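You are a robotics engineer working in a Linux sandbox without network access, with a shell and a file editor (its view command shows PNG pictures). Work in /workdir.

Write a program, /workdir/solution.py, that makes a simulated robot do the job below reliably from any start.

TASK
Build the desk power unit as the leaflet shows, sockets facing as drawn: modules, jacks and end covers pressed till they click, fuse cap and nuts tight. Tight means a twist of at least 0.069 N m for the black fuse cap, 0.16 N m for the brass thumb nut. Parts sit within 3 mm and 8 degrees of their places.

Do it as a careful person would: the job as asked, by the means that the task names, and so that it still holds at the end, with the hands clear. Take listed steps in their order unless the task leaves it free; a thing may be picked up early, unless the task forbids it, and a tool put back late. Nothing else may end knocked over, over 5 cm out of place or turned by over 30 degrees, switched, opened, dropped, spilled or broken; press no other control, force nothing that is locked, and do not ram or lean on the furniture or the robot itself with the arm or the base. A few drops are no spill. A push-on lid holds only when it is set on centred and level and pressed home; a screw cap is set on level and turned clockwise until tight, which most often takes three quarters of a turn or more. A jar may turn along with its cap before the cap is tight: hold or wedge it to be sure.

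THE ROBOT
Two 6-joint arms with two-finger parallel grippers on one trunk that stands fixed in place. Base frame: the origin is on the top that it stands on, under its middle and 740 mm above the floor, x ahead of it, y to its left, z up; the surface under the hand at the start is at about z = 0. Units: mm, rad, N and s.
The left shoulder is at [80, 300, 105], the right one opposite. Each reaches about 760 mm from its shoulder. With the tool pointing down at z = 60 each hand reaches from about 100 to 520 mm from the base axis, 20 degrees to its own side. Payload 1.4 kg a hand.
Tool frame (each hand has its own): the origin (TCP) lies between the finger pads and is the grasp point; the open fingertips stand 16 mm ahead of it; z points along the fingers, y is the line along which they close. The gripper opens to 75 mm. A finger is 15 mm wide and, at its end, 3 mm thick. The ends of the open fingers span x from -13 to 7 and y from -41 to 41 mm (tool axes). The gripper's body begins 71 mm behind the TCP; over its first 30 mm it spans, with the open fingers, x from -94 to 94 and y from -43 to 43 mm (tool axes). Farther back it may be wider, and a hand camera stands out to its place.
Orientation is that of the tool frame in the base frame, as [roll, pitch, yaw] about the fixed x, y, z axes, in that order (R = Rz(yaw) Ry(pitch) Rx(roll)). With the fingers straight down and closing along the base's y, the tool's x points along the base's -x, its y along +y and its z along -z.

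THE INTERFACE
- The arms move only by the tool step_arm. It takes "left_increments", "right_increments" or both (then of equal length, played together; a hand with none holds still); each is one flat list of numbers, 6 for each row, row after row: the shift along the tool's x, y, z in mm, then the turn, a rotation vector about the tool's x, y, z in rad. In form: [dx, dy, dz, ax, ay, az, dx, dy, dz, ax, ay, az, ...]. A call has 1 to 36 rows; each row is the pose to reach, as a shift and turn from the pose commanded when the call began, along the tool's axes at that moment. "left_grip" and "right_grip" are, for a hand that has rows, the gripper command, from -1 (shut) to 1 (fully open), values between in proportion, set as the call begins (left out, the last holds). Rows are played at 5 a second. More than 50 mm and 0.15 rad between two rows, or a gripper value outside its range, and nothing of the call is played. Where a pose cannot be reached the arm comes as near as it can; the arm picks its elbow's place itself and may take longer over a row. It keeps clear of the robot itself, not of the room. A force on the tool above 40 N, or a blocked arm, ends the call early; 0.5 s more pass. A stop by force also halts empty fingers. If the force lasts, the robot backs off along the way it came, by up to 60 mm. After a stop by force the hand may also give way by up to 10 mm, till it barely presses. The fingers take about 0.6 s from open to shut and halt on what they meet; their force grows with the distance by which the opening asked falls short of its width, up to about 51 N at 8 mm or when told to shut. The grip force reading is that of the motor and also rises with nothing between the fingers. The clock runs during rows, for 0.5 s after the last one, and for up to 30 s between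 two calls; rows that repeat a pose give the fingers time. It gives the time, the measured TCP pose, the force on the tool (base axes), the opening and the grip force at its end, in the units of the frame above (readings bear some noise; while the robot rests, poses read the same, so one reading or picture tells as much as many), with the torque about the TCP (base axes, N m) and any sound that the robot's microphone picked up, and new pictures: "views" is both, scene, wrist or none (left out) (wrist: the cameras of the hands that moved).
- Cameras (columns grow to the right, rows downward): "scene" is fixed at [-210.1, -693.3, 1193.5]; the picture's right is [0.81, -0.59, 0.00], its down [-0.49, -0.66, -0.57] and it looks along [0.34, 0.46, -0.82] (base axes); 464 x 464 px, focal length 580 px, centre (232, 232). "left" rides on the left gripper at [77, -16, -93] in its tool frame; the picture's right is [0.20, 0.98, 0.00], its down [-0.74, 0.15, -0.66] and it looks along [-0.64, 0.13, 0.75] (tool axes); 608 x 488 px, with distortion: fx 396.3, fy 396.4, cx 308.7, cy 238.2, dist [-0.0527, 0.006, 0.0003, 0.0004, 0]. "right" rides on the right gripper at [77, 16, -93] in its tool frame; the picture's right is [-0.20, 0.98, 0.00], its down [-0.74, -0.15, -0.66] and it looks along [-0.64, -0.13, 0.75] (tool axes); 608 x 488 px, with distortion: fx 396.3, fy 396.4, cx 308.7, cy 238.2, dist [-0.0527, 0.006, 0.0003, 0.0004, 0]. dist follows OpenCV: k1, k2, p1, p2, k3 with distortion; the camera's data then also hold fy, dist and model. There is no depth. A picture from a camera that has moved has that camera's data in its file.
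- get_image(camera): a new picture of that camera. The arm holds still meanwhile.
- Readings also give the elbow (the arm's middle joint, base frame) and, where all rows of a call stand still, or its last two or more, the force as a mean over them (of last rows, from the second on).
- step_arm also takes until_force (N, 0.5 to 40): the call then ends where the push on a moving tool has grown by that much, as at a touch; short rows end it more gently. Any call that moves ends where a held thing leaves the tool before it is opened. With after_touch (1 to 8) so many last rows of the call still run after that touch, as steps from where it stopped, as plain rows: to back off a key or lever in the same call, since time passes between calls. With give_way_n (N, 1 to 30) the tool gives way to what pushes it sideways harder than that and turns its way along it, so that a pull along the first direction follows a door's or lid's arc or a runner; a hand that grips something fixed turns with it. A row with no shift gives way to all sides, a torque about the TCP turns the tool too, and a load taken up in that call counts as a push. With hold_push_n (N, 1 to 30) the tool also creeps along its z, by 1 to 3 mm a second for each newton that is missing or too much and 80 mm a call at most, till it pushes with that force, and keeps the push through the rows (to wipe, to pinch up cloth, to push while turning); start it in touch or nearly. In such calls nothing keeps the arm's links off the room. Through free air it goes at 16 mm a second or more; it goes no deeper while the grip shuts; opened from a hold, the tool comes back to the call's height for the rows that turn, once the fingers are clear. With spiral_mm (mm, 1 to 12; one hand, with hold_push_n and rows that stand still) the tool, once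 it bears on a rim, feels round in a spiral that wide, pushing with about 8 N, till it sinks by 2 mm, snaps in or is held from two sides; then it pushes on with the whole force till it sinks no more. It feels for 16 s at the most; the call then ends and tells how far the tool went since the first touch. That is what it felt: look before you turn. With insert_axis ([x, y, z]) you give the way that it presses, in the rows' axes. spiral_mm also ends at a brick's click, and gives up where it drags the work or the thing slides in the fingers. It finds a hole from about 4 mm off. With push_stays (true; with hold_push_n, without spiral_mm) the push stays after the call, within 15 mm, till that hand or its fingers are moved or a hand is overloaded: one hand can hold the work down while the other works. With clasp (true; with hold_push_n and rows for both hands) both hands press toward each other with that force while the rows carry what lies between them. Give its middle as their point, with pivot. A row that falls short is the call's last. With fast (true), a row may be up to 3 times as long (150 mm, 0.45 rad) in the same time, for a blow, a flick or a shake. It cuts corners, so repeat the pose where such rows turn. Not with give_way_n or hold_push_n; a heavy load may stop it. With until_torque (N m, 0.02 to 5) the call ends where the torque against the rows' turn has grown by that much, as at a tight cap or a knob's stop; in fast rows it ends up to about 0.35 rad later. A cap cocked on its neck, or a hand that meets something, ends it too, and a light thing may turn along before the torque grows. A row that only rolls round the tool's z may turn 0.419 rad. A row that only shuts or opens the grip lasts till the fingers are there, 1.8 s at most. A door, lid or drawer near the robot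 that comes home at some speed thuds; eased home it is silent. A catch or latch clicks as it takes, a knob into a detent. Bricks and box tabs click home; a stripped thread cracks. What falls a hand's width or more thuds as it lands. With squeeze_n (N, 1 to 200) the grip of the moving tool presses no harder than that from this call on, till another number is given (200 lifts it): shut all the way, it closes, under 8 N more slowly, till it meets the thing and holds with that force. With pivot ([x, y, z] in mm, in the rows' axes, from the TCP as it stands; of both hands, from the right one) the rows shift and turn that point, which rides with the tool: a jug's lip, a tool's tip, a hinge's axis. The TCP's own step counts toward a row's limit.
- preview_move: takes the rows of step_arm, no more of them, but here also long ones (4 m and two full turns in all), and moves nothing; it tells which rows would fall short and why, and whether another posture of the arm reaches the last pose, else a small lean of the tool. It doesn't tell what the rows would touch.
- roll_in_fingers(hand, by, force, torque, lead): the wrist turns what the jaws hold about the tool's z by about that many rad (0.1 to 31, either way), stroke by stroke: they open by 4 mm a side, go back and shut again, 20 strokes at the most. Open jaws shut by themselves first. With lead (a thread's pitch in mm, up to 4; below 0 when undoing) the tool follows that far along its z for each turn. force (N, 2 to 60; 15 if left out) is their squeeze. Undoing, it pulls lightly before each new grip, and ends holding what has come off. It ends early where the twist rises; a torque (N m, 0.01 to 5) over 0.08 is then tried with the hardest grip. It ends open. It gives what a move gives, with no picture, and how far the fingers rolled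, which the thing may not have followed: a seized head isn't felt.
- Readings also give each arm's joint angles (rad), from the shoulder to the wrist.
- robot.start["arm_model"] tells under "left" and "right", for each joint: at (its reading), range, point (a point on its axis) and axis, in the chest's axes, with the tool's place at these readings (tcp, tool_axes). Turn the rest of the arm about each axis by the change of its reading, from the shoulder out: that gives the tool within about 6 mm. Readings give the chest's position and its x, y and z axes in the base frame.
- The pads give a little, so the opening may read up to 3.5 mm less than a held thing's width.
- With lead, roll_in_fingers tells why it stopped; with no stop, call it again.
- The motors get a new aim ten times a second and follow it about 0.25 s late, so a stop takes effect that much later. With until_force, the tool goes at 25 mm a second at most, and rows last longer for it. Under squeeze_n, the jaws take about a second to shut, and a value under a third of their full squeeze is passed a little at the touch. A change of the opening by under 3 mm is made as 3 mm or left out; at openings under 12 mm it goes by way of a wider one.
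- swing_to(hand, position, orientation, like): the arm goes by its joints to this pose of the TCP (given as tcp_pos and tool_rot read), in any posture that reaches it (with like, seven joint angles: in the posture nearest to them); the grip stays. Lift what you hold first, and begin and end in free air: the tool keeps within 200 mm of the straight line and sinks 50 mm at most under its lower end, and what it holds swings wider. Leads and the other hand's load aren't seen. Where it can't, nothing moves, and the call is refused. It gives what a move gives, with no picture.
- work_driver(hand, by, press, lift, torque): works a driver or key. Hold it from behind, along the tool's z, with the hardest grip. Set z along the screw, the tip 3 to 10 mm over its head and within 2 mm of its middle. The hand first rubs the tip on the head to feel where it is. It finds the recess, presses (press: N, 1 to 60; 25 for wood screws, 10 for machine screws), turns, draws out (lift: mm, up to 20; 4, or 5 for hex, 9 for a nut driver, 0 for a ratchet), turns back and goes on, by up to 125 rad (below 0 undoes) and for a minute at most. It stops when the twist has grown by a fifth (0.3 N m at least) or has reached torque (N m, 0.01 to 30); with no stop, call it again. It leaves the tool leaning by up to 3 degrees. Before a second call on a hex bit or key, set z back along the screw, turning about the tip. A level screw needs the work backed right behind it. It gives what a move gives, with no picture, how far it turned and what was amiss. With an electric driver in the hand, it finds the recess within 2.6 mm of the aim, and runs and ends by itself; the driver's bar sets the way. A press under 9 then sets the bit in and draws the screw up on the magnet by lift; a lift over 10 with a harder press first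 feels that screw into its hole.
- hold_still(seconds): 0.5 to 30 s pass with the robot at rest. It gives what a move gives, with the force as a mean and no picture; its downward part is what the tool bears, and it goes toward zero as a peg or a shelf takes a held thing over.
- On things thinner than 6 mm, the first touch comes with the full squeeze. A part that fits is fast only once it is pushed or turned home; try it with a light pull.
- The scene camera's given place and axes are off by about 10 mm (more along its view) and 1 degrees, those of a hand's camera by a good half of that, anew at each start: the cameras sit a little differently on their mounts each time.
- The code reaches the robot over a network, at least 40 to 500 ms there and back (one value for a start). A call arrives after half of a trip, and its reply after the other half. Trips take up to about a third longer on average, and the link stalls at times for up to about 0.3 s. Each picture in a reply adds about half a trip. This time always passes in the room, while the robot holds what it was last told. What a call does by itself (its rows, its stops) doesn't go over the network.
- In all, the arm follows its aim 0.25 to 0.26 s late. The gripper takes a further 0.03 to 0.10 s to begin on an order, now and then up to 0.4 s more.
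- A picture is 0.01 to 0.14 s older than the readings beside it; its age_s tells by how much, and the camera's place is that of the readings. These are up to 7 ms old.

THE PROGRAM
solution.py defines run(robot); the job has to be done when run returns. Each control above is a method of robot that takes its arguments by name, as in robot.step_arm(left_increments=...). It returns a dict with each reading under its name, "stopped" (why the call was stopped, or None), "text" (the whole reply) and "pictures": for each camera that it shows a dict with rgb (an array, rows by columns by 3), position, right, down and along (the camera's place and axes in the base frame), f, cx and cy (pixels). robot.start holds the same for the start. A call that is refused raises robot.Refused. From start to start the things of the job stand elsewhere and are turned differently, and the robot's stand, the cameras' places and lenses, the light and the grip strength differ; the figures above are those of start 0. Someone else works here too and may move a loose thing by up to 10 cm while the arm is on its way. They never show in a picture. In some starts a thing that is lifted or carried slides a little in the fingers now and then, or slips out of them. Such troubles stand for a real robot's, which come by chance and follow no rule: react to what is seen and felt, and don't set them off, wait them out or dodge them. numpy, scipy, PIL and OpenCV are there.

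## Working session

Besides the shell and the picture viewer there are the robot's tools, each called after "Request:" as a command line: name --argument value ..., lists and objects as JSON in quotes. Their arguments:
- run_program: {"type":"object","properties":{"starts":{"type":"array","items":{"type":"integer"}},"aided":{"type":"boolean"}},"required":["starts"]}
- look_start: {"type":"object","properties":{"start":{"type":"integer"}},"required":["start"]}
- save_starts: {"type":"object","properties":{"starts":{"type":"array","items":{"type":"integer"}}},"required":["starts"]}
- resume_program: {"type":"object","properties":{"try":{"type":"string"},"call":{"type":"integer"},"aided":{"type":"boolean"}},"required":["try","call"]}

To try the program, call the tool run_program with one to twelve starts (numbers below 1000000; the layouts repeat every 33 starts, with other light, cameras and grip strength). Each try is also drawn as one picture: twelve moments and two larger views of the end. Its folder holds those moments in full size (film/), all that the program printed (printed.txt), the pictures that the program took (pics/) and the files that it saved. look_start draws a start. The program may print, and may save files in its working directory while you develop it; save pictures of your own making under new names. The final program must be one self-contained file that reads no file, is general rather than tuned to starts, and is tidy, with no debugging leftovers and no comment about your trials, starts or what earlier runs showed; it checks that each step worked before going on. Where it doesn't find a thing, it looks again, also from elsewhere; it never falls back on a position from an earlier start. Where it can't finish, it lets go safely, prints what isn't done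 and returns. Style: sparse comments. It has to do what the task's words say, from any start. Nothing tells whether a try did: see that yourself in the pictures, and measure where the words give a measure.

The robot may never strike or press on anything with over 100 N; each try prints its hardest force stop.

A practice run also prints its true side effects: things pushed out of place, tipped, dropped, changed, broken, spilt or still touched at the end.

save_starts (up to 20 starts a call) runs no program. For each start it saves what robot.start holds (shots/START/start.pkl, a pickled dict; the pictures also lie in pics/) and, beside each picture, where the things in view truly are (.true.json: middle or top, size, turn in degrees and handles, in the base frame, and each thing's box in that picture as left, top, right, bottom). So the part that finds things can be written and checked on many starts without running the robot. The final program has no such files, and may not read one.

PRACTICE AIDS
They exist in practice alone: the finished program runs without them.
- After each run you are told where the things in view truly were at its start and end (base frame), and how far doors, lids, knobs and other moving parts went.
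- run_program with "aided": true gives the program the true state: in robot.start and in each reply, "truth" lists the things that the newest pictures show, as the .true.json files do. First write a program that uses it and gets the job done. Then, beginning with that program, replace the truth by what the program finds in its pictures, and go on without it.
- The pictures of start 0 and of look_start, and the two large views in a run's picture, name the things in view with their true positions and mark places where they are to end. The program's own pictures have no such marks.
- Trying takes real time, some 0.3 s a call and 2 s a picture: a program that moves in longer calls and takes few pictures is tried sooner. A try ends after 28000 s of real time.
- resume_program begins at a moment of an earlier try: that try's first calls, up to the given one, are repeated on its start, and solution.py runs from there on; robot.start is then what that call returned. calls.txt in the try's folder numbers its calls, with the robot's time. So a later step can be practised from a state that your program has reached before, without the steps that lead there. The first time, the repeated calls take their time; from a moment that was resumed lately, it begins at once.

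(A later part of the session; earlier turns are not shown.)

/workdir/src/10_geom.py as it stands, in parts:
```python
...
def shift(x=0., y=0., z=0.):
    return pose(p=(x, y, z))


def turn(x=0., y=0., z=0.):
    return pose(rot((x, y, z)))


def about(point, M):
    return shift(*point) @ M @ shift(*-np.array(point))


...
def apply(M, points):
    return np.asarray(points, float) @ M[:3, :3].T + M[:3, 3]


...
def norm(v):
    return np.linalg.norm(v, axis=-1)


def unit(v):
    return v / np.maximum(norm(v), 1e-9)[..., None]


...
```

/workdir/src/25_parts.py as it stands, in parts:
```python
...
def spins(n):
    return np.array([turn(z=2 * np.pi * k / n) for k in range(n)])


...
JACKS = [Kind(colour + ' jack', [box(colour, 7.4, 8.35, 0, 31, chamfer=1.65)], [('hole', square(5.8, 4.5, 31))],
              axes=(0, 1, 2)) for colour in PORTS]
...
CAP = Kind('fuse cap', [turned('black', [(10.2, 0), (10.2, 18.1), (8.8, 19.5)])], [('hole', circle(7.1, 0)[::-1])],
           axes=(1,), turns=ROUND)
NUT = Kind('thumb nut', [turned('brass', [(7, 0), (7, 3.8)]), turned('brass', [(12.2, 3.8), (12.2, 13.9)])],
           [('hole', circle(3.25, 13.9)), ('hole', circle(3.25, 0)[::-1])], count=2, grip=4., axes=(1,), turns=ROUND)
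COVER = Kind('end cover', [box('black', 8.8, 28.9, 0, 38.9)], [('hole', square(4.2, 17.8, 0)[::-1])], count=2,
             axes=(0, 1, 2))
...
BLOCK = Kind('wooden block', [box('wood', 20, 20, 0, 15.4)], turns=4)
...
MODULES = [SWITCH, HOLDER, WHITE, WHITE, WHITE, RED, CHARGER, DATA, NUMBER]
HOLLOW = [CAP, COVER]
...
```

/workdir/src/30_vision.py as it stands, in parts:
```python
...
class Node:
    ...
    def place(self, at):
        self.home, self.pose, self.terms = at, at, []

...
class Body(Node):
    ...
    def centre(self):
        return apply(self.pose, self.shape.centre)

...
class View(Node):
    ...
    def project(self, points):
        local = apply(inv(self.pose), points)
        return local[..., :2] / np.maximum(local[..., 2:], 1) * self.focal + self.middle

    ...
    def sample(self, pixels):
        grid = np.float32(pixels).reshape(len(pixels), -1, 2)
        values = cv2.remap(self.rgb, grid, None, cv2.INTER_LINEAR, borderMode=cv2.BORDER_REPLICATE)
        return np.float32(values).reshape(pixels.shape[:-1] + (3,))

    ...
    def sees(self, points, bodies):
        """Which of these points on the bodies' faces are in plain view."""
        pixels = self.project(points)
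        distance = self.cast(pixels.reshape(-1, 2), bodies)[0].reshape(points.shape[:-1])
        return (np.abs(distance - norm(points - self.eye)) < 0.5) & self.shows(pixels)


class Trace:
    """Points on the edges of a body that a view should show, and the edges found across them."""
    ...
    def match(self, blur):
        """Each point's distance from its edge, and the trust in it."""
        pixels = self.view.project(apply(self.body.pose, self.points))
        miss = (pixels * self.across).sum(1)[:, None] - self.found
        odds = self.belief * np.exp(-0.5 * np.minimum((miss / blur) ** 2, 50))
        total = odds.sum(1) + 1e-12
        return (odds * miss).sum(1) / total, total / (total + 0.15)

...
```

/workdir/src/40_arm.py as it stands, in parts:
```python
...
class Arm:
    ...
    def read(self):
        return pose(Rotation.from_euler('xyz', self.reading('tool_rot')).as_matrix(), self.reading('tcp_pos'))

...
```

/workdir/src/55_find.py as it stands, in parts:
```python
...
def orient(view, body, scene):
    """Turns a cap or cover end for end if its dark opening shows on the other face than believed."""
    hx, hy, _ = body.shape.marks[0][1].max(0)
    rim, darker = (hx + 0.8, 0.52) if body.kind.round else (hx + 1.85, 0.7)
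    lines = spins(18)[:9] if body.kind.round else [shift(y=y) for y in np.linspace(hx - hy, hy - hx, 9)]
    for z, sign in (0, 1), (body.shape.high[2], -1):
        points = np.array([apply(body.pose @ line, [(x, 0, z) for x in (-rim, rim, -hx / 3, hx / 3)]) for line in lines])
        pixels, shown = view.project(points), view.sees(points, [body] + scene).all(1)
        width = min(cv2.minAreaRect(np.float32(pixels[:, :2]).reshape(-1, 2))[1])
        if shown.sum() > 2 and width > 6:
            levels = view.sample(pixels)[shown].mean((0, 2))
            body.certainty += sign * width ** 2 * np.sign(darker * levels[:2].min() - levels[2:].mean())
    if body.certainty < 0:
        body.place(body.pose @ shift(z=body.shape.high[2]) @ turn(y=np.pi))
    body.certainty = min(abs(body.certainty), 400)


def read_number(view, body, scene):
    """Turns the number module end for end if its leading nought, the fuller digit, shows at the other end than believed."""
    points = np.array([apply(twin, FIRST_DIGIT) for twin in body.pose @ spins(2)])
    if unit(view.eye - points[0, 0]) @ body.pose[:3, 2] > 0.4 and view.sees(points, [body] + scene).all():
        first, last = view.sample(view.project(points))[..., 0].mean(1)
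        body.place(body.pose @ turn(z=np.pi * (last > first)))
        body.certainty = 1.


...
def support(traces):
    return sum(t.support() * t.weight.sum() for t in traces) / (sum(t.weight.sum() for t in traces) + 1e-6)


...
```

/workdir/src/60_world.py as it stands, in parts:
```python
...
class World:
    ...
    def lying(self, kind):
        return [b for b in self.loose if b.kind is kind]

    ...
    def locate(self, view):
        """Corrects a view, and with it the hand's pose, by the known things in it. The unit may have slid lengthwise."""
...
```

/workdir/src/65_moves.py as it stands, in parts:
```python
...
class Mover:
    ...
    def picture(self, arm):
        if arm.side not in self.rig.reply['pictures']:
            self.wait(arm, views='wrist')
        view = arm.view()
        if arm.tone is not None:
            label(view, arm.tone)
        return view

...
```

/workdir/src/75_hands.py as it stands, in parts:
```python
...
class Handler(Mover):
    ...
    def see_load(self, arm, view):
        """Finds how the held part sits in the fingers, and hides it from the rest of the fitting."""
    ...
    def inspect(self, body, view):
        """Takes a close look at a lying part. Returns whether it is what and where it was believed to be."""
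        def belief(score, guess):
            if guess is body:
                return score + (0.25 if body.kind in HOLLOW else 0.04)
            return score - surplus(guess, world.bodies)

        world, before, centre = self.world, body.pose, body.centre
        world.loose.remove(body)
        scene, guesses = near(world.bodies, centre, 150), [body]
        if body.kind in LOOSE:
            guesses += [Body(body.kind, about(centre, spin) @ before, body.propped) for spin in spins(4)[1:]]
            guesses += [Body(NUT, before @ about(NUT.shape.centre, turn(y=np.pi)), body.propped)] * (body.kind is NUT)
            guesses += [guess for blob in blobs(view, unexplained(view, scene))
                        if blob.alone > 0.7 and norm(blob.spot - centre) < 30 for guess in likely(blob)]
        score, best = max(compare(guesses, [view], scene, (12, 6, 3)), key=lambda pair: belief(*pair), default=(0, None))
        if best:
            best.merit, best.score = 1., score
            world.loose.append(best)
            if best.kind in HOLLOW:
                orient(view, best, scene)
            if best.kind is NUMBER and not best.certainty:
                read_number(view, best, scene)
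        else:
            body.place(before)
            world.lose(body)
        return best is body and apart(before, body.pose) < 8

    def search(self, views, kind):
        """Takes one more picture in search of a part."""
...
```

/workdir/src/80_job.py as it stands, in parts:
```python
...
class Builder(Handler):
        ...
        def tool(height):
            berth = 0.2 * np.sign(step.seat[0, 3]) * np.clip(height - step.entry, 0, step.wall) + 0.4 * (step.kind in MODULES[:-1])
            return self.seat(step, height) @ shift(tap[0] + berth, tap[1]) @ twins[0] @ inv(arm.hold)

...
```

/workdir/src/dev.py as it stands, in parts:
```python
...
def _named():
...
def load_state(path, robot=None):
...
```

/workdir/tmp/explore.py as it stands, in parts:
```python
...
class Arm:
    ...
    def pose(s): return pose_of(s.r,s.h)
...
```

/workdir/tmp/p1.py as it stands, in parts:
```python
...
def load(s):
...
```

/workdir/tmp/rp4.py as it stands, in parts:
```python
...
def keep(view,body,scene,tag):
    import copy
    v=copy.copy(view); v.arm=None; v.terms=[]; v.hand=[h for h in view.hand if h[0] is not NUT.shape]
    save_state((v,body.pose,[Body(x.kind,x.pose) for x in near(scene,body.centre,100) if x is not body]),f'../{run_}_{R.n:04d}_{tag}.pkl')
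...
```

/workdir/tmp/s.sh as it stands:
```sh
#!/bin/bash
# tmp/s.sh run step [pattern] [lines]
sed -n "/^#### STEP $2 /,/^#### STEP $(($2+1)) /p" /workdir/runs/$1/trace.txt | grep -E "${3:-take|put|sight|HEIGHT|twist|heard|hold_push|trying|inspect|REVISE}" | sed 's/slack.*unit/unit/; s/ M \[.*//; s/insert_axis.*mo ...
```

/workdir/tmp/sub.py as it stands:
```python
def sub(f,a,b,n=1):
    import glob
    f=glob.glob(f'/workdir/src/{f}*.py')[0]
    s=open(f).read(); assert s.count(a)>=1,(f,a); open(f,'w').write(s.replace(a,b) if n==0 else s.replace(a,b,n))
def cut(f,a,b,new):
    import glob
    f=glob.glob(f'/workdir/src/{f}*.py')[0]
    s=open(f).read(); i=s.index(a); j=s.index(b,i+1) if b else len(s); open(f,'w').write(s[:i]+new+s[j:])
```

```bash
cd /workdir/tmp && cat > q8.py <<'E'
exec(open('/workdir/tmp/lib.py').read())
import gzip
def ld(p):
    d=_named()
    class U(pickle.Unpickler):
        def persistent_load(s,n): return d[n]
    return U(gzip.open(p,'rb')).load()
def stat(view,at,scene):
    out=[]
    for p in (at, at@shift(z=17.7)@turn(y=np.pi)):
        body=Body(NUT,p); t=Trace(view,body,scene,3)
        if len(t.edge)<6: return None
        t.search(3); tr=t.match(0.9)[1]; r=norm(t.points[:,:2]); hole=r<4; hub=(r>4)&(r<9)
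        out.append([(tr*t.weight)[m].sum() for m in (hole,hub,r>9)]+[t.weight[m].sum() for m in (hole,hub,r>9)])
    return np.array(out)
if __name__=='__main__':
  rows=[]
  for f in sorted(glob.glob('nuts/*.pkl')):
    view,at,scene=ld(f); s=stat(view,at,scene)
    c=unit(view.eye-apply(at,NUT.shape.centre))@at[:3,2]
    if s is not None: rows.append((f,c,s))
  pickle.dump(rows,open('nutrows.pkl','wb'))
  for f,c,s in rows:
    d=s[1,:3].sum()-s[0,:3].sum()
    if c>.2 and d>-1.5 or c<-.2 and d>-3: print(f[14:-4],f'{c:.2f} d {d:.1f}',s[0].round(1),s[1].round(1))
  print(len(rows), np.percentile([s[1,:3].sum()-s[0,:3].sum() for f,c,s in rows if c>.2],[0,10,50,80,90]))
E
QUIET=1 python3 q8.py | cut -c1-130 | awk 'NR%1==0' | head -90
```

```text
495_0466_h 0.87 d 4.1 [ 0.   0.  26.5 11.3  0.  32.6] [ 0.6  3.4 26.5 11.6 21.2 32.6]
495_0467_h 0.87 d 3.9 [ 0.   0.  26.6 11.3  0.  32.6] [ 0.3  3.6 26.6 11.6 21.2 32.6]
495_0475_h 0.80 d 5.4 [ 0.   0.  29.2 11.4  0.  34.7] [ 0.3  5.2 29.2 11.6 21.6 34.7]
495_0476_h 0.80 d 0.7 [ 7.   0.  29.3 11.4  0.  34.7] [ 0.9  6.8 29.3 11.6 21.6 34.7]
495_0477_h 0.80 d -0.7 [ 8.2  0.  28.3 11.4  0.  34.7] [ 1.2  6.3 28.2 11.6 21.6 34.7]
495_0483_h 0.80 d -1.4 [ 8.7  0.  28.8 11.4  0.  34.7] [ 1.4  5.9 28.8 11.6 21.6 34.7]
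495_0588_h 0.80 d 2.9 [ 2.6  0.  26.6 11.   0.  31.7] [ 0.8  4.6 26.6 11.2 21.9 31.7]
497_0546_h 0.81 d 4.2 [ 0.8  0.  25.7 10.3  0.  30.6] [ 1.1  4.  25.7 10.4 20.4 30.6]
497_0731_i 0.75 d 0.4 [ 3.1  0.  38.9 10.5  0.  51.8] [ 0.6  3.  38.8 10.8 21.3 51.7]
497_0732_i 0.75 d 3.1 [ 1.1  0.  36.7 10.2  0.  48.2] [ 1.3  3.  36.7 10.5 20.7 48.1]
497_0735_h 0.89 d 2.4 [ 0.   0.  25.3 12.2  0.  36. ] [ 0.4  2.  25.3 12.5 22.6 36. ]
497_0736_h 0.89 d 2.3 [ 0.   0.  26.6 12.2  0.  36. ] [ 0.3  1.9 26.6 12.6 22.6 36. ]
497_0815_i 0.90 d 12.3 [ 1.7  0.  35.1  9.8  0.  44.2] [ 8.6  5.4 35.1 10.  19.6 44.2]
497_0821_h 0.83 d 4.4 [ 0.3  0.  29.  11.9  0.  35. ] [ 0.5  4.2 29.  12.1 23.2 35. ]
497_0822_h 0.83 d 10.8 [ 0.6  0.  25.9 11.9  0.  34.2] [ 7.3  4.1 25.9 12.1 22.1 34.2]
497_0823_h 0.83 d 13.2 [ 1.   0.  25.7 11.9  0.  34.3] [ 9.9  4.2 25.6 12.1 22.1 34.2]
497_0826_h 0.83 d 12.7 [ 1.   0.  26.5 11.9  0.  34.3] [ 9.9  3.9 26.5 12.1 22.1 34.3]
497_0828_h 0.83 d 14.1 [ 0.6  0.  26.2 11.9  0.  34.3] [10.2  4.5 26.2 12.1 22.1 34.3]
497_0854_i 0.90 d 1.7 [ 0.9  0.  33.6 13.1  0.  44.8] [ 0.6  2.2 33.5 13.5 22.  44.7]
497_0865_i 0.89 d 3.2 [ 0.2  0.  37.5 13.1  0.  48.3] [ 0.7  2.7 37.4 13.5 24.4 48.2]
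497_0869_h 0.98 d 4.5 [ 1.6  0.  18.7 13.2  0.  29.8] [ 3.3  2.7 18.7 13.7 23.3 29.8]
497_0879_h 0.83 d 4.2 [ 0.   0.  28.8 11.9  0.  36.6] [ 0.1  4.1 28.7 12.1 23.2 36.6]
497_0880_h 0.83 d -0.8 [ 7.5  0.  29.3 11.9  0.  36.5] [ 1.3  5.3 29.3 12.1 22.1 36.5]
498_0475_i 0.93 d 0.1 [ 7.4  0.  33.2  8.7  0.  40.2] [ 2.9  4.6 33.2  8.7 16.7 40.1]
498_0479_h 0.88 d 8.0 [ 0.   0.  23.8 10.4  0.  29.1] [ 0.5  7.4 23.8 10.6 20.4 29.1]
498_0480_h 0.88 d 7.4 [ 0.   0.  22.5 10.4  0.  28.4] [ 0.2  7.2 22.5 10.6 19.4 28.4]
498_0488_h 0.82 d 4.3 [ 0.   0.  27.  11.3  0.  34.1] [ 0.1  4.1 27.  11.5 21.5 34.1]
498_0518_i 0.70 d -0.4 [ 5.1  0.  36.8  9.1  0.  45.4] [ 0.4  4.3 36.8  9.2 18.9 45.3]
498_0521_h 0.84 d 3.8 [ 0.   0.  28.4 11.2  0.  35.7] [ 1.5  2.3 28.4 11.4 21.1 35.7]
498_0553_i 0.93 d -0.6 [ 7.7  0.  29.6  8.8  0.  38.7] [ 2.6  4.4 29.6  8.7 16.  38.7]
498_0556_h 0.89 d 7.7 [ 0.2  0.  23.5 10.4  0.  29.8] [ 1.3  6.6 23.5 10.6 19.3 29.8]
498_0557_h 0.89 d 9.2 [ 0.   0.  24.2 10.4  0.  30.2] [ 0.7  8.4 24.2 10.6 19.3 30.2]
498_0565_h 0.82 d 5.2 [ 0.   0.  28.3 11.3  0.  34.1] [ 0.3  4.9 28.2 11.5 21.5 34.1]
498_0572_h 0.82 d -1.1 [ 9.8  0.  26.4 11.3  0.  34.8] [ 2.9  5.8 26.4 11.5 21.5 34.8]
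498_0653_i 0.91 d 11.1 [ 1.9  0.  33.6  9.5  0.  43.6] [ 8.4  4.6 33.6  9.7 18.2 43.5]
498_0657_h 0.82 d 5.1 [ 1.6  0.  28.3 11.2  0.  33.9] [ 2.9  3.8 28.3 11.4 21.3 33.9]
498_0658_h 0.82 d 4.9 [ 0.9  0.  28.7 11.2  0.  33.9] [ 1.2  4.7 28.7 11.4 21.3 33.9]
498_0659_h 0.82 d 10.8 [ 0.8  0.  28.4 11.2  0.  33.9] [ 5.8  5.8 28.4 11.4 21.4 33.9]
498_0660_h 0.82 d 11.2 [ 1.4  0.  27.8 11.2  0.  33.9] [ 7.2  5.4 27.8 11.4 21.4 33.9]
498_0661_h 0.82 d 10.2 [ 0.1  0.  28.7 11.3  0.  33.9] [ 5.   5.3 28.7 11.4 21.4 33.9]
498_0665_h 0.82 d 10.8 [ 1.1  0.  28.7 11.3  0.  33.9] [ 6.5  5.4 28.7 11.5 21.4 33.9]
498_0667_h 0.82 d 13.4 [ 0.8  0.  28.7 11.3  0.  33.9] [ 9.   5.2 28.7 11.5 21.4 33.9]
498_0752_i 0.98 d 7.3 [ 7.   0.  26.6  9.4  0.  36.8] [ 8.1  6.2 26.5  9.6 17.3 36.8]
498_0756_h 0.99 d 9.3 [ 3.4  0.  24.7 12.1  0.  29.2] [ 5.9  6.8 24.7 12.5 20.  29.2]
498_0757_h 0.99 d 9.3 [ 3.2  0.  24.7 12.1  0.  31.1] [ 5.7  6.7 24.7 12.5 20.  31.1]
498_0792_h 0.82 d 5.7 [ 0.   0.  24.  10.   0.  29.4] [ 0.2  5.4 24.  10.2 19.8 29.4]
498_0809_i 0.89 d -1.1 [ 7.4  0.  31.8  8.6  0.  39.1] [ 2.1  4.3 31.8  8.5 16.1 39.1]
498_0812_h 0.83 d 6.9 [ 0.   0.  26.7  9.9  0.  32.5] [ 0.6  6.3 26.7 10.1 18.7 32.5]
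498_0813_h 0.83 d -0.9 [ 8.1  0.  26.2  9.9  0.  32.5] [ 1.6  5.6 26.2 10.1 18.7 32.5]
498_0814_h 0.83 d -1.1 [ 8.4  0.  24.8  9.9  0.  32.5] [ 1.1  6.2 24.7 10.1 18.7 32.5]
498_0818_h 0.83 d -0.4 [ 8.6  0.  25.3 10.   0.  32.8] [ 2.1  6.1 25.3 10.1 18.8 32.8]
498_0820_h 0.83 d 0.3 [ 8.4  0.  25.1 10.   0.  32.6] [ 2.5  6.3 25.1 10.1 18.8 32.6]
499_0488_h 0.79 d -1.3 [ 6.3  0.  28.4 10.8  0.  34.3] [ 0.7  4.4 28.4 11.  21.6 34.3]
499_0496_h 0.79 d -0.3 [ 9.2  0.  23.  10.8  0.  33.9] [ 2.7  6.2 23.  11.  21.6 33.9]
499_0571_h 0.79 d 1.9 [ 2.   0.  27.2 10.8  0.  32.4] [ 0.5  3.4 27.2 10.9 21.5 32.4]
499_0572_h 0.79 d -1.5 [ 6.3  0.  26.2 10.8  0.  32.5] [ 0.6  4.2 26.2 10.9 21.5 32.5]
500_0488_i 0.87 d -1.4 [ 7.5  0.  32.1  8.7  0.  40.9] [ 1.7  4.5 32.1  8.8 17.6 40.8]
500_0492_h 0.79 d 1.8 [ 4.5  0.  27.4 10.5  0.  32.5] [ 0.4  5.9 27.4 10.7 20.1 32.5]
500_0493_h 0.79 d -1.4 [ 8.7  0.  28.3 10.5  0.  33.3] [ 0.7  6.6 28.3 10.7 20.2 33.3]
500_0494_h 0.79 d -0.9 [ 9.   0.  27.5 10.6  0.  33.2] [ 1.1  7.  27.5 10.7 20.2 33.2]
500_0597_i 0.89 d -1.3 [ 7.9  0.  33.8  9.3  0.  42.7] [ 1.8  4.9 33.8  9.4 17.7 42.7]
500_0601_h 0.80 d 6.0 [ 1.   0.  28.4 10.8  0.  33.5] [ 0.8  6.2 28.4 11.  20.6 33.5]
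500_0602_h 0.81 d -1.0 [ 9.3  0.  27.3 10.8  0.  33.3] [ 1.6  6.7 27.3 11.  20.6 33.3]
500_0603_h 0.81 d -0.9 [ 9.4  0.  26.2 10.8  0.  33.3] [ 1.5  6.9 26.2 11.  20.6 33.3]
500_0608_h 0.81 d -0.6 [ 9.4  0.  26.8 10.9  0.  33.6] [ 2.1  6.8 26.8 11.1 20.7 33.6]
500_0610_h 0.81 d -1.4 [ 9.1  0.  26.  10.9  0.  32.6] [ 1.2  6.5 26.  11.  20.6 32.6]
504_0592_h 0.80 d 3.0 [ 3.4  0.  27.7 10.9  0.  33.1] [ 0.7  5.7 27.7 11.1 20.8 33.1]
504_0597_i 0.91 d 0.2 [ 7.7  0.  32.5  9.4  0.  42.9] [ 1.8  6.1 32.5  9.6 17.9 42.9]
504_0600_h 0.83 d 9.6 [ 0.2  0.  27.3 11.5  0.  33.3] [ 1.2  8.6 27.3 11.7 21.6 33.3]
504_0601_h 0.83 d 1.6 [ 8.3  0.  26.9 11.5  0.  33.3] [ 1.8  8.1 26.9 11.7 21.6 33.3]
504_0602_h 0.83 d 0.9 [ 8.8  0.  24.4 11.5  0.  33.3] [ 1.4  8.3 24.4 11.7 21.6 33.3]
504_0603_h 0.83 d 2.3 [ 8.9  0.  26.4 11.5  0.  33.3] [ 2.4  8.8 26.4 11.7 21.6 33.3]
504_0609_h 0.83 d 1.4 [ 9.4  0.  25.8 11.5  0.  33.3] [ 2.4  8.4 25.8 11.7 21.7 33.3]
504_0611_h 0.83 d 1.1 [ 9.2  0.  24.5 11.5  0.  33.7] [ 1.5  8.8 24.5 11.7 21.6 33.7]
504_0747_i 0.91 d -0.4 [ 8.   0.  33.   9.7  0.  44. ] [ 1.8  5.8 33.   9.8 18.4 43.9]
504_0750_h 0.83 d 1.1 [ 8.   0.  27.1 11.5  0.  33. ] [ 1.7  7.3 27.1 11.7 21.7 33. ]
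504_0751_h 0.83 d 7.2 [ 4.7  0.  26.6 11.5  0.  32.5] [ 1.9 10.  26.6 11.7 21.7 32.5]
504_0752_h 0.83 d 2.8 [ 7.7  0.  26.9 11.4  0.  32.8] [ 2.1  8.4 26.9 11.6 21.7 32.8]
504_0758_h 0.83 d 1.3 [ 9.4  0.  27.  11.4  0.  32.7] [ 3.1  7.7 27.  11.6 21.7 32.7]
504_0760_h 0.83 d 0.0 [ 9.5  0.  24.9 11.4  0.  32.7] [ 1.4  8.2 24.9 11.6 21.6 32.7]
507_0526_h 0.79 d 1.7 [ 5.9  0.  27.4 10.6  0.  32.3] [ 0.3  7.4 27.4 10.8 21.3 32.2]
507_0534_h 0.81 d 2.0 [ 6.6  0.  27.8 10.9  0.  32.8] [ 1.3  7.4 27.8 11.1 21.7 32.8]
507_0655_h 0.79 d 2.9 [ 9.   0.  27.4 10.7  0.  32.5] [ 3.8  8.2 27.4 10.8 21.3 32.5]
507_0696_i 0.72 d 3.9 [ 1.7  0.  34.6  8.6  0.  43.5] [ 0.7  4.9 34.5  8.8 18.  43.4]
507_0742_h 0.69 d 1.8 [ 5.7  0.  28.7  9.8  0.  35.1] [ 0.4  7.1 28.7 10.  19.9 35.1]
507_0743_h 0.69 d 2.2 [ 5.1  0.  28.6  9.8  0.  34.8] [ 0.3  7.  28.6  9.9 19.9 34.8]
507_0747_i 0.90 d 5.3 [ 0.   0.  39.4 11.4  0.  49.9] [ 0.1  5.3 39.3 11.7 21.1 49.9]
507_0751_h 0.99 d 5.7 [ 3.8  0.  22.6 12.   0.  28.7] [ 4.6  4.9 22.6 12.4 21.5 28.7]
507_0752_h 0.99 d -0.2 [10.4  0.  23.9 12.1  0.  29.4] [ 6.9  3.2 23.9 12.4 21.5 29.4]
507_0756_i 0.87 d -0.8 [ 7.6  0.  33.5  8.8  0.  41.1] [ 2.3  4.5 33.5  8.9 17.7 41.1]
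```

```bash
cd /workdir/tmp && cat > q9.py <<'E'
exec(open('/workdir/tmp/q8.py').read().split("def stat")[0])
def st(view,at,scene,signed):
    out=[]
    for p in (at, at@shift(z=17.7)@turn(y=np.pi)):
        t=Trace(view,Body(NUT,p),scene,3); t.keep(norm(t.points[:,:2])<4)
        if len(t.edge)<6: return np.nan
        t.contrast*=signed
        t.search(3); out.append(t.support())
    return out[1]-out[0]
rows=[]
for f in sorted(glob.glob('nuts/*.pkl')):
    view,at,scene=ld(f); c=unit(view.eye-apply(at,NUT.shape.centre))@at[:3,2]
    rows.append((f[14:-4],c,st(view,at,scene,1),st(view,at,scene,0)))
for r in rows:
    if max(r[2:])>0.08: print(r[0],np.round(r[1:],2),end=' | ')
a=np.array([r[1:] for r in rows]); print(); print(np.isnan(a[:,1]).sum(), np.nanpercentile(a[:,1:],[5,25,50,75,85],axis=0).T)
print([ (r[0],round(r[3],2)) for r in rows if r[1]<-.1])
E
QUIET=1 python3 q9.py
```

```text
497_0815_i [0.9  0.8  0.77] | 497_0821_h [0.83 0.02 0.17] | 497_0822_h [0.83 0.64 0.55] | 497_0823_h [0.83 0.85 0.66] | 497_0826_h [0.83 0.84 0.68] | 497_0828_h [0.83 0.9  0.66] | 497_0869_h [ 0.98  0.14 -0.52] | 498_0521_h [ 0.84  0.15 -0.61] | 498_0556_h [ 0.89  0.12 -0.47] | 498_0557_h [ 0.89  0.08 -0.57] | 498_0653_i [0.91 0.77 0.56] | 498_0657_h [0.82 0.13 0.28] | 498_0658_h [0.82 0.02 0.52] | 498_0659_h [0.82 0.5  0.38] | 498_0660_h [0.82 0.58 0.36] | 498_0661_h [0.82 0.49 0.41] | 498_0665_h [0.82 0.53 0.35] | 498_0667_h [0.82 0.82 0.59] | 498_0752_i [0.98 0.12 0.12] | 498_0756_h [0.99 0.22 0.21] | 498_0757_h [0.99 0.23 0.2 ] | 504_0600_h [ 0.83  0.1  -0.13] | 512_0591_h [ 0.9   0.19 -0.47] | 512_0592_h [ 0.9   0.13 -0.46] | 512_0709_h [ 0.84  0.1  -0.43] | 525_0581_h [ 0.88  0.08 -0.69] | 
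13 [[-0.94 -0.83 -0.74 -0.54 -0.07]
 [-0.76 -0.69 -0.6  -0.48 -0.4 ]]
[('497_0643_i', -0.71), ('497_0647_h', -0.7), ('497_0648_h', -0.74), ('497_0670_i', -0.89), ('497_0673_h', -0.51), ('497_0674_h', -0.55), ('497_0678_i', -0.64), ('497_0681_h', -0.64), ('497_0682_h', -0.6), ('497_0686_i', -0.66), ('497_0690_h', -0.39), ('497_0691_h', -0.52), ('497_0703_i', -0.34), ('497_0706_h', -0.77), ('497_0713_i', -0.72), ('497_0714_i', -0.69), ('497_0718_h', -0.64), ('497_0719_h', -0.56), ('497_0749_i', -0.62), ('497_0752_h', -0.55), ('497_0753_h', -0.58), ('497_0757_i', -0.76), ('497_0758_i', -0.52), ('497_0762_h', -0.78), ('497_0763_h', -0.74), ('497_0783_i', -0.6), ('497_0786_h', -0.13), ('497_0787_h', -0.1), ('497_0793_i', -0.72), ('497_0798_h', -0.36), ('497_0799_h', -0.48), ('497_0834_i', -0.45), ('497_0836_i', -0.51), ('497_0839_h', -0.58), ('497_0840_h', -0.72), ('497_0844_i', -0.36), ('497_0848_h', -0.28), ('497_0849_h', -0.42), ('497_0856_i', -0.53), ('497_0859_h', -0.47), ('497_0860_h', -0.45), ('498_0492_i', -0.76), ('498_0493_i', -0.76), ('498_0496_h', -0.38), ('498_0510_i', -0.38), ('498_0513_h', -0.72), ('498_0514_h', -0.68), ('498_0719_i', -0.64), ('498_0721_i', -0.6), ('498_0745_i', -0.4), ('498_0748_h', -0.48), ('498_0762_i', -0.7), ('498_0763_i', -0.77), ('498_0766_h', -0.57), ('498_0767_h', -0.44), ('498_0771_i', -0.54), ('498_0780_i', -0.74), ('498_0783_h', -0.44), ('498_0784_h', -0.49), ('498_0796_i', -0.68), ('498_0797_i', -0.67), ('498_0800_h', -0.56), ('498_0801_h', -0.49), ('507_0659_i', -0.51), ('507_0663_h', -0.5), ('507_0664_h', -0.59), ('507_0676_i', -0.58), ('507_0687_i', -0.46), ('507_0688_i', -0.65), ('507_0691_h', -0.49), ('507_0697_i', -0.43), ('507_0701_h', -0.31), ('507_0702_h', -0.22), ('507_0706_i', -0.37), ('507_0709_h', -0.58), ('507_0710_h',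 -0.56), ('507_0722_i', -0.54), ('507_0723_i', -0.46), ('507_0726_h', -0.82), ('507_0727_h', -0.82)]
```

```bash
cd /workdir && grep -n "HOLLOW\|orient(" src/[0-9]*.py | cut -c1-170; grep -n "shallow" src/70_route.py | cut -c1-80
```

```text
src/25_parts.py:72:HOLLOW = [CAP, COVER]
src/25_parts.py:73:LOOSE = list(dict.fromkeys(MODULES)) + JACKS + HOLLOW + [NUT, BLOCK]
src/55_find.py:79:def orient(view, body, scene):
src/60_world.py:192:            orient(view, body, self.bodies)
src/65_moves.py:169:            orient(view, body, world.bodies)
src/75_hands.py:83:        if body.kind in HOLLOW:
src/75_hands.py:84:            orient(view, body, [])
src/75_hands.py:93:                return score + (0.25 if body.kind in HOLLOW else 0.04)
src/75_hands.py:108:            if best.kind in HOLLOW:
src/75_hands.py:109:                orient(view, best, scene)
142:        shallow = depth(inv(body.pose) @ tools) < np.minimum(depth(self.gras
144:        return tools, self.at(tools, self.world) + NEVER * shallow * (body.k
```

```bash
cd /workdir && cat src/65_moves.py
```

```text
# ---------------------------------------------------------------- moving and looking

CRUISE = 85.


class Mover:
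    """Takes the hands about without touching anything, and keeps the world up to date from their pictures."""

    def __init__(self, robot):
        self.rig, self.world, self.dice = Rig(robot), World(), np.random.default_rng(0)

    def play(self, arm, rows, gap=None, views=None, **options):
        for first in range(0, len(rows), 36):
            if views and first + 36 >= len(rows):
                options['views'] = views
            stopped = self.rig.step({arm: rows[first:first + 36]}, gap, **options)
            if stopped:
                raise Failed(stopped)

    def wait(self, arm, rows=1, gap=None, **options):
        self.play(arm, [arm.command] * rows, gap, **options)

    def lowest(self, arm, q):
        points, radii = arm.spheres(q, arm.gap)
        low = (points[..., 2] - radii).min(1)
        if arm.held:
            loads = arm.tools(q) @ arm.hold
            low = np.minimum(low, (loads[:, 2, :3] @ arm.held.shape.points.T).min(1) + loads[:, 2, 3])
        return low

    def way(self, arm, goal):
        """Joint readings from here to the goal: up, across and down."""
        ends = np.array([arm.joints, goal])
        up, down = (arm.solve(arm.raised(tool, CRUISE - low))[0] for tool, low in zip(arm.tools(ends), self.lowest(arm, ends)))
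        need = min(self.world.room(arm, np.array([up, down]), arm.gap).min() - 0.5, ROOMY)
        ways, costs = [], []
        for spread in np.linspace(0, 1, 150):
            shares = np.sort(self.dice.uniform(-0.3, 1.3, (2, 6)).clip(0, 1), 0) if spread else np.c_[[1 / 3, 2 / 3]]
            vias = up + (down - up) * shares + spread * self.dice.normal((0, -0.2, 0, 0, 0, 0), 0.35)
            way = np.vstack([np.linspace(a, b, 10) for a, b in itertools.pairwise([up, *vias.clip(*LIMITS * 0.98), down])])
            room = min(self.world.room(arm, way, arm.gap).min(), self.lowest(arm, way).min() - 55)
            if room >= min(need, 2):
                ways.append(way)
                costs.append(np.abs(np.diff(way, axis=0)).max(1).sum() + max(need - room, 0) / 2)
            if room >= need and (not spread or len(ways) > 5):
                break
        if not ways:
            raise Failed(f'the {arm.side} arm has no free way')
        return np.r_[np.linspace(ends[0], up, 4), ways[np.argmin(costs)], np.linspace(down, goal, 4)]

    def travel(self, arm, tool, gap=None, views=None):
        """Takes the hand to a pose. If it meets something, it backs off and keeps away from there in future."""
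        arm.slack = np.zeros(6)
        way = self.way(arm, inverse(arm.side, arm.aim(tool))[0])
        rows = paced([arm.command, *forward(arm.side, way[1:])])
        try:
            self.play(arm, rows + rows[-1:], gap, views)
            if apart(arm.read, arm.command, 100) > 16:
                raise Failed(f'the {arm.side} hand fell short')
        except Failed as trouble:
            if 'held thing' not in str(trouble):
                arm.bumps.append(arm.joints)
                arm.missed.append(way[-1])
                back = way[np.argmin(norm(way - arm.joints))::-1][:5]
                self.rig.step({arm: paced([arm.command, *forward(arm.side, back)])})
            raise
        finally:
            arm.trim(np.interp(apart(arm.read, arm.command, 100), (1, 4), (0.2, 1)))

    def park(self, arm):
        if not arm.parked:
            self.travel(arm, arm.rest)

    def picture(self, arm):
        if arm.side not in self.rig.reply['pictures']:
            self.wait(arm, views='wrist')
        view = arm.view()
        if arm.tone is not None:
            label(view, arm.tone)
        return view

    def outlooks(self, arm, spots, weights):
        """Free poses from which the hand sees these spots well, the best first, each after its worth."""
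        q = self.dice.uniform((-1.6, -0.8, 0.9, 0.5, -1.1, -1.95), (1.6, 0.9, 2.4, 1.48, 1.1, 1.95), (5000, 6))
        eyes = arm.tools(q) @ arm.mount
        good = np.flatnonzero((eyes[:, 2, 2] < -0.72) & (np.abs(eyes[:, 2, 3] - 300) < 90))
        good = good[self.lowest(arm, q[good]) > CRUISE]
        good = good[self.world.room(arm, q[good], 0) > 10][:300]
        worth = []
        for eye in eyes[good]:
            arm.blind.place(eye)
            worth.append(weights @ (sharpness(spots - eye[:3, 3]) * arm.blind.label_at(arm.blind.project(spots))))
        worth = worth / (1 + 0.08 * np.abs(q[good] - arm.joints).max(1))
        return [(worth[i], arm, arm.tools(q[good[i]])) for i in np.argsort(-worth)[:4]]

    def scout(self, weights, arms, least=0.):
        """Takes the picture that shows most of the weighted spots, if it is worth that much."""
        wanted = weights > 0.02 * weights.max()
        choices = [choice for arm in arms for choice in self.outlooks(arm, SPOTS[wanted], weights[wanted])]
        for worth, arm, tool in sorted(choices, key=lambda choice: -choice[0]):
            if worth < least:
                return None
            try:
                self.travel(arm, tool, 0, 'wrist')
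                return self.picture(arm)
            except Failed as trouble:
                print('looking from elsewhere:', trouble)
        raise Failed('no place to look from')

    def get_bearings(self):
        """Looks round from above the near part of the top, and learns the cameras' seats and the arms' errors."""
        rig, world, views = self.rig, self.world, []
        shots = {arm: [(rig.reply['pictures'][arm.side], arm.gap)] for arm in rig.arms}
        for gap in OPEN / 2, 0:
            rig.step({arm: [arm.read] * 4 for arm in rig.arms}, gap, views='wrist')
            for arm in rig.arms:
                shots[arm].append((rig.reply['pictures'][arm.side], arm.gap))
        for arm in rig.arms:
            arm.blind = View(shots[arm][0][0], arm.mount)
            fingers = [(shape, np.eye(4)) for shape in (FINGERS[-1].shape, FINGERS[1].shape, PALM)]
            arm.blind.labels = np.pad(~arm.blind.cover(fingers, 14)[14:-14, 14:-14], 14)
            self.park(arm)
        for arm in rig.arms:
            own, before = [], world.seen.copy()
            for _ in range(6):
                weights = 0.35 ** (world.seen - 0.7 * before) * np.interp(at_cells(world.inside, SPOTS), (-250, 0), (0.1, 1))
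                own.append(self.scout(weights * (SPOTS[:, 0] > 60), [arm]))
                own[-1].labels = np.uint8(arm.blind.labels)
                world.note(own[-1])
                shots[arm] = (shots[arm] + [(rig.reply['pictures'][arm.side], arm.gap)])[:5]
            self.park(arm)
            seat_camera(arm, shots[arm], own)
            arm.tone = top_tone(own)
            for view in own:
                label(view, arm.tone)
                arm.anchor(view, SLACK, learn=True)
            views += own
        match_blobs(views)
        for view in views:
            view.place(view.pose)
        world.built = [b for b in [find_long(HOUSING, views, [])] if b]
        frame = [b for b in [find_long(FRAME, views, world.built)] if b]
        for most, reaches in (1, (12, 6, 3)), (3, (6, 3)):
            world.chart(views)
            world.loose = frame + discover(views, views, world.built + frame, world.on_top, most)
            calibrate(views, world.bodies, reaches)
            world.votes[:] = 0
        world.chart(views)
        world.seen[:] = 0
        for view in views:
            world.note(view)
        return views

    def survey(self):
        world, views = self.world, self.get_bearings()
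        for _ in range(16):
            view = self.scout(world.interest(), self.rig.arms, 0 if any(map(world.short_of, LOOSE)) else 25)
            if not view:
                break
            views.append(view)
            world.locate(views[-1])
            world.chart(views[-1:])
            world.revise(views)
            world.note(views[-1])
        calibrate(views, world.bodies, (6, 3))
        world.votes[:] = 0
        world.chart(views)
        for view, body in itertools.product(views, world.lying(COVER)):
            orient(view, body, world.bodies)
        return views
```

```bash
cd /workdir/tmp && python3 - <<'E'
exec(open('sub.py').read())
sub('25',"HOLLOW = [CAP, COVER]\nLOOSE = list(dict.fromkeys(MODULES)) + JACKS + HOLLOW + [NUT, BLOCK]","HOLLOW = [CAP, COVER, NUT]\nLOOSE = list(dict.fromkeys(MODULES)) + JACKS + HOLLOW + [BLOCK]")
s=open('/workdir/src/55_find.py').read()
a=s.index("def orient(view"); b=s.index("def read_number")
new='''def sign_of_opening(view, body, scene):
    """Above zero if the dark opening of a cap or cover shows on the face where it is believed to be, else below."""
    hx, hy, _ = body.shape.marks[0][1].max(0)
    rim, darker, evidence = *((hx + 0.8, 0.52) if body.kind.round else (hx + 1.85, 0.7)), 0
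    lines = spins(18)[:9] if body.kind.round else [shift(y=y) for y in np.linspace(hx - hy, hy - hx, 9)]
    for z, sign in (0, 1), (body.shape.high[2], -1):
        points = np.array([apply(body.pose @ line, [(x, 0, z) for x in (-rim, rim, -hx / 3, hx / 3)]) for line in lines])
        pixels, shown = view.project(points), view.sees(points, [body] + scene).all(1)
        width = min(cv2.minAreaRect(np.float32(pixels[:, :2]).reshape(-1, 2))[1])
        if shown.sum() > 2 and width > 6:
            levels = view.sample(pixels)[shown].mean((0, 2))
            evidence += sign * width ** 2 * np.sign(darker * levels[:2].min() - levels[2:].mean())
    return evidence


def sign_of_hub(view, body, scene):
    """Above zero if a nut's bore ends where it is believed to, below zero if the hub is on the other face."""
    others = [other for other in scene if other is not body]
    traces = [Trace(view, Body(NUT, at), others, 3) for at in (body.pose, body.pose @ shift(z=17.7) @ turn(y=np.pi))]
    for trace in traces:
        trace.keep(norm(trace.points[:, :2]) < 4)
        if len(trace.edge) < 6:
            return 0
        trace.contrast *= 0
        trace.search(3)
    return 300 * (traces[0].support() - traces[1].support() + 0.05)


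def orient(view, body, scene):
    """Turns a hollow part end for end if all its views so far speak for that."""
    body.certainty += (sign_of_hub if body.kind is NUT else sign_of_opening)(view, body, scene)
    if body.certainty < 0:
        body.place(body.pose @ shift(z=body.shape.high[2]) @ turn(y=np.pi))
    body.certainty = min(abs(body.certainty), 400)


'''
new=new.replace("""    rim, darker, evidence = *((hx + 0.8, 0.52) if body.kind.round else (hx + 1.85, 0.7)), 0
""","""    rim, darker = (hx + 0.8, 0.52) if body.kind.round else (hx + 1.85, 0.7)
""").replace("""    for z, sign in (0, 1), (body.shape.high[2], -1):
        points""","""    evidence = 0
    for z, sign in (0, 1), (body.shape.high[2], -1):
        points""")
open('/workdir/src/55_find.py','w').write(s[:a]+new+s[b:])
sub('75',"""            guesses += [Body(NUT, before @ about(NUT.shape.centre, turn(y=np.pi)), body.propped)] * (body.kind is NUT)
""","")
E
grep -n "certainty" ../src/[0-9]*.py | cut -c1-150
cat > q10.py <<'E'
exec(open('/workdir/tmp/lib.py').read())
for f in ['497/at_643','497/at_652','497/at_713','497/at_815','497/at_821','497/at_822','497/at_874','497/at_879','498/at_653','498/at_657','498/at_658','498/at_752','498/at_762','498/at_763']:
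    b=load_state('rp_051_start'+f+'.pkl'); arm=b.last; out=[]
    for k in range(3):
        view=b.picture(arm)
        if arm.held: body=arm.held; b.see_load(arm,view); r=''
        else:
            b.world.locate(view); body=min(b.world.lying(NUT),key=lambda x:norm(x.centre-arm.tool[:3,3])); r=b.inspect(body,view); body=b.world.loose[-1]
        out.append(f'{r} {body.kind.name[:5]} up {body.pose[2,2]:.1f} c {body.certainty:.0f} s {body.score:.2f} {body.centre.round(1)}')
    print(f,' | '.join(out))
E
QUIET=1 python3 q10.py
```

```text
../src/30_vision.py:35:        self.merit = self.score = self.certainty = 0.
../src/55_find.py:110:    body.certainty += (sign_of_hub if body.kind is NUT else sign_of_opening)(view, body, scene)
../src/55_find.py:111:    if body.certainty < 0:
../src/55_find.py:113:    body.certainty = min(abs(body.certainty), 400)
../src/55_find.py:122:        body.certainty = 1.
../src/75_hands.py:109:            if best.kind is NUMBER and not best.certainty:
497/at_643 True thumb up -1.0 c 228 s 1.12 [ 520.3 -144.8    7. ] | True thumb up -1.0 c 400 s 1.13 [ 520.1 -144.8    7. ] | True thumb up -1.0 c 400 s 1.12 [ 520.  -144.9    7. ]
497/at_652 True thumb up 0.0 c 168 s 1.03 [ 300.1 -319.6   12.5] | True thumb up 0.0 c 331 s 1.03 [ 300.3 -319.7   12.5] | True thumb up 0.0 c 400 s 1.02 [ 300.4 -319.8   12.5]
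497/at_713 False thumb up -1.0 c 194 s 0.98 [ 313.9 -295.6    7. ] | True thumb up -1.0 c 400 s 1.03 [ 314.1 -294.5    7. ] | True thumb up -1.0 c 400 s 1.03 [ 314.1 -294.4    7. ]
497/at_815 False thumb up -1.0 c 215 s 0.93 [ 293.4 -298.2    7. ] | True thumb up -1.0 c 400 s 0.96 [ 293.3 -298.2    7. ] | True thumb up -1.0 c 400 s 0.96 [ 293.2 -298.2    7. ]
497/at_821  thumb up -1.0 c 37 s 0.74 [ 290.6 -301.    51.4] |  thumb up -1.0 c 42 s 0.51 [ 290.8 -301.5   54.3] |  thumb up -1.0 c 56 s 0.60 [ 290.8 -301.5   54.3]
497/at_822  thumb up -1.0 c 149 s 0.67 [ 281.2 -151.5   77.4] |  thumb up -1.0 c 305 s 0.56 [ 281.  -151.3   80.6] |  thumb up -1.0 c 400 s 0.66 [ 281.  -151.3   80.7]
497/at_874 True thumb up 1.0 c 236 s 1.18 [ 299.  -319.2    7. ] | True thumb up 1.0 c 400 s 1.17 [ 299.  -319.2    7. ] | True thumb up 1.0 c 400 s 1.18 [ 299.  -319.2    7. ]
497/at_879  thumb up 1.0 c 166 s 0.70 [ 298.8 -320.1   53.3] |  thumb up 1.0 c 330 s 0.70 [ 298.8 -320.1   53.3] |  thumb up 1.0 c 400 s 0.70 [ 298.8 -320.1   53.3]
498/at_653 False thumb up -1.0 c 154 s 1.00 [169. 508.   7.] | True thumb up -1.0 c 345 s 1.04 [169.1 508.1   7. ] | True thumb up -1.0 c 400 s 1.03 [169.3 508.2   7. ]
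498/at_657  thumb up -1.0 c 70 s 0.78 [169.  508.1  51.3] |  thumb up -1.0 c 128 s 0.55 [168.8 508.   54.7] |  thumb up -1.0 c 187 s 0.66 [168.8 508.   54.7]
498/at_658  thumb up -1.0 c 140 s 0.77 [282.3 -99.9  73.1] |  thumb up -1.0 c 213 s 0.55 [282.5 -99.3  75.7] |  thumb up -1.0 c 274 s 0.65 [282.5 -99.3  75.7]
498/at_752 False thumb up -1.0 c 20 s 1.12 [240.  160.9   7. ] | True thumb up -1.0 c 128 s 1.13 [240.2 160.8   7. ] | True thumb up -1.0 c 238 s 1.13 [240.2 160.8   7. ]
498/at_762 False thumb up -1.0 c 165 s 1.01 [136.8 -61.7   7. ] | True thumb up -1.0 c 359 s 1.06 [137.  -61.1   7. ] | True thumb up -1.0 c 400 s 1.05 [137. -61.   7.]
498/at_763 True thumb up -1.0 c 245 s 0.78 [136.6 -60.2   7. ] | True thumb up -1.0 c 400 s 0.71 [136.6 -60.4   7. ] | True thumb up -1.0 c 400 s 0.72 [136.7 -60.5   7. ]
```

```bash
cd /workdir && grep -H "HEIGHT" runs/04[2-9]_*/trace.txt runs/05*/trace.txt | sed 's/runs.//; s/.trace.txt://' | awk '{for(i=1;i<=NF;i++) if($i=="sup"){h=$(i-1); if(h<-1.5) print $1,$2,$4,$5,h,$(i+1)}}' | head -40; echo; tmp/s.sh 051_start504 7 'take|put|inspect|trying|REVISE|PROBE|stopped' 40 170; grep -n "phantom\|charger" runs/051_start504/trace.txt | head -8 | cut -c1-200
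```

```text
042_start330 65 switch module -1.8 0.83
042_start334 66 switch module -1.6 0.84
042_start339 758 thumb nut -4.0 0.81
042_start339 759 thumb nut -4.0 0.79
042_start339 781 thumb nut -4.3 0.79
042_start339 826 thumb nut -4.4 0.78
042_start339 827 thumb nut -3.8 0.78
042_start339 866 thumb nut -4.1 0.77
042_start339 867 thumb nut -4.2 0.69
042_start339 896 thumb nut -3.6 0.74
042_start360 75 switch module -1.6 0.85
048_start0 54 switch module -1.6 0.86
049_start3 933 thumb nut -3.5 0.76
049_start31 93 switch module -1.7 0.83
049_start4 74 switch module -1.6 0.83
049_start9 53 switch module -1.7 0.83
051_start497 830 thumb nut -4.1 0.74
051_start498 669 thumb nut -3.7 0.8
051_start498 671 thumb nut -4.1 0.79
051_start498 676 thumb nut -4.0 0.79
051_start498 691 thumb nut -4.0 0.78
051_start498 696 thumb nut -4.2 0.77
051_start498 711 thumb nut -3.8 0.74
051_start523 62 switch module -1.7 0.83

 249 REVISE -fuse cap[ 388. -118. 10.] +fuse cap[ 388. -118. 10.]
 254 REVISE -fuse cap[ 388. -118. 10.] +fuse cap[ 389. -119. 10.]
 256 REVISE -fuse cap[ 389. -119. 10.] +fuse cap[ 389. -119. 10.]
 257 REVISE -fuse cap[ 389. -119. 10.] +fuse cap[ 389. -119. 10.]
 261 REVISE -fuse cap[ 389. -119. 10.] +fuse cap[ 389. -119. 10.]
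 264 REVISE -fuse cap[ 389. -119. 10.] +fuse cap[ 389. -119. 10.]
 267 REVISE -fuse cap[ 389. -119. 10.] +fuse cap[ 389. -119. 10.]
trying again: the data module is nowhere to be seen
 270 REVISE +fuse cap[366. 319. 10.]
 271 REVISE -fuse cap[366. 319. 10.] +fuse cap[407. 175. 10.]
 272 REVISE -fuse cap[ 389. -119. 10.] +fuse cap[ 389. -119. 10.]
 273 REVISE -fuse cap[407. 175. 10.]
 274 REVISE -fuse cap[ 389. -119. 10.] +fuse cap[ 389. -119. 10.]
 279 REVISE -fuse cap[ 389. -119. 10.] +fuse cap[ 389. -119. 10.]
 283 REVISE -fuse cap[ 389. -119. 10.] +fuse cap[ 389. -119. 10.]
 286 REVISE -fuse cap[ 389. -119. 10.] +fuse cap[ 389. -119. 10.]
 289 REVISE -fuse cap[ 389. -119. 10.] +fuse cap[ 389. -119. 10.]
trying again: the data module is nowhere to be seen
 294 REVISE +data module[ 296. -414. 20.]
 take data module at [ 296. -414. 20.] up 1.0 right tilt 0 w 45 cost 0.1 via []
 296 inspect data module False [ 0.01 0. 0. 0. 0. -0. ] data module 1.13
 take data module at [ 300. -411. 20.] up 1.0 right tilt 7 w 45 cost 1.0 via []
 297 inspect data module True [-0. -0. 0. 0. 0. 0.] data module 1.26
30:  26 REVISE -red socket[367. 377.  20.] +red socket[367. 378.  20.] +end cover[367. 519.  19.] +charger module[396. 592.  11.]
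32:  27 REVISE -end cover[366. 520.  19.] -charger module[396. 593.  11.] +end cover[366. 519.  19.] +charger module[396. 593.  11.]
50:  37 REVISE +charger module[ 328. -401.   20.]
54:  39 REVISE -charger module[396. 593.  11.] +charger module[396. 593.  11.]
341:#### STEP 6 charger module
342: take charger module at [396. 594.  11.] up 0.1 left tilt -3 w 45 cost 2.9 via [[240.0, 480.0], [220.0, 480.0]]
345:  192 inspect charger module True [ 0.    0.    0.    0.01  0.   -0.  ] charger module 1.03
359: take charger module at [221. 480.  11.] up 0.1 left tilt 33 w 45 cost 1.7 via [[220.0, 480.0]]
```

```bash
cd /workdir && sed -n 1,50p runs/051_start504/trace.txt | grep -v "look \|glide\|travel" | cut -c1-230 | head -30; tmp/s.sh 051_start504 6 'take|put|inspect|trying|REVISE|PROBE|stopped' 30 190; grep -n "hardest" runs/051_start504/printed.txt | head -3
```

```text
  19 REVISE -red socket[367. 378.  20.] +fuse module[205. 464.  23.] +white socket[127. 572.  20.] +end cover[404. 435.  19.] +red socket[367. 378.  20.]
  20 REVISE +white socket[487. 366.  20.]
  21 REVISE -purple jack[ 145. -343.    7.] +purple jack[ 145. -342.    7.]
  23 REVISE -fuse cap[ 389. -119.   10.] +fuse cap[ 389. -118.   10.]
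  24 REVISE -white socket[127. 572.  20.] +white socket[127. 572.  20.]
  26 REVISE -red socket[367. 377.  20.] +red socket[367. 378.  20.] +end cover[367. 519.  19.] +charger module[396. 592.  11.]
  27 REVISE -end cover[366. 520.  19.] -charger module[396. 593.  11.] +end cover[366. 519.  19.] +charger module[396. 593.  11.]
  29 REVISE +green jack[ 70. -61.   7.]
  31 REVISE +orange jack[ -31. -118.    7.]
  32 REVISE -orange jack[ -31. -118.    7.] +orange jack[ -31. -118.    7.]
views 28
short [('data module', 1), ('fuse cap', -1)]
== checkpoint 34 survey t=161.5 cpu=42 mem=175
#### STEP 0 switch module
  37 REVISE +charger module[ 328. -401.   20.]
 take charger module at [396. 594. 11.] up 0.1 left tilt -3 w 45 cost 2.9 via [[240.0, 480.0], [220.0, 480.0]]
 192 inspect charger module True [ 0. 0. 0. 0.01 0. -0. ] charger module 1.03
 put [240. 480. 9.] up 0.1 tipped 0 tilt -4
 take charger module at [221. 480. 11.] up 0.1 left tilt 33 w 45 cost 1.7 via [[220.0, 480.0]]
 203 inspect charger module True [ 0. 0.01 0. 0.02 0. -0. ] charger module 1.18
 put [220. 480. 0.] up 1.0 tipped 0 tilt -53
 [209] stopped in row 29 (left hand): the held thing left the tool; the commanded pose is now the measured one
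trying again: stopped in row 29 (left hand): the held thing left the tool; the commanded pose is now the measured one
 take charger module at [ 328. -402. 20.] up -1.0 right tilt -15 w 45 cost 5.9 via [[340.0, -180.0], [237.0, 470.0], [220.0, 480.0]]
 214 inspect charger module True [-0.02 -0.01 0. -0. 0. -0.07] charger module 0.57
 [215] stopped in row 3 (right hand): the force on the tool changed by as much as was asked; the commanded pose now lies on the row's line, as far along as the tool got
trying again: stopped in row 3 (right hand): the force on the tool changed by as much as was asked; the commanded pose now lies on the row's line, as far along as the tool got
 219 REVISE +fuse cap[133. 390. 10.]
 219 PROBE 22s
 221 REVISE -end cover[403. 434. 19.] -fuse cap[133. 391. 10.] +charger module[232. 474. 20.] +end cover[403. 434. 19.]
 take charger module at [232. 474. 20.] up 1.0 left tilt 0 w 45 cost 0.1 via []
 223 inspect charger module True [-0.01 -0.01 0. 0. 0. 0.09] charger module 1.13
```

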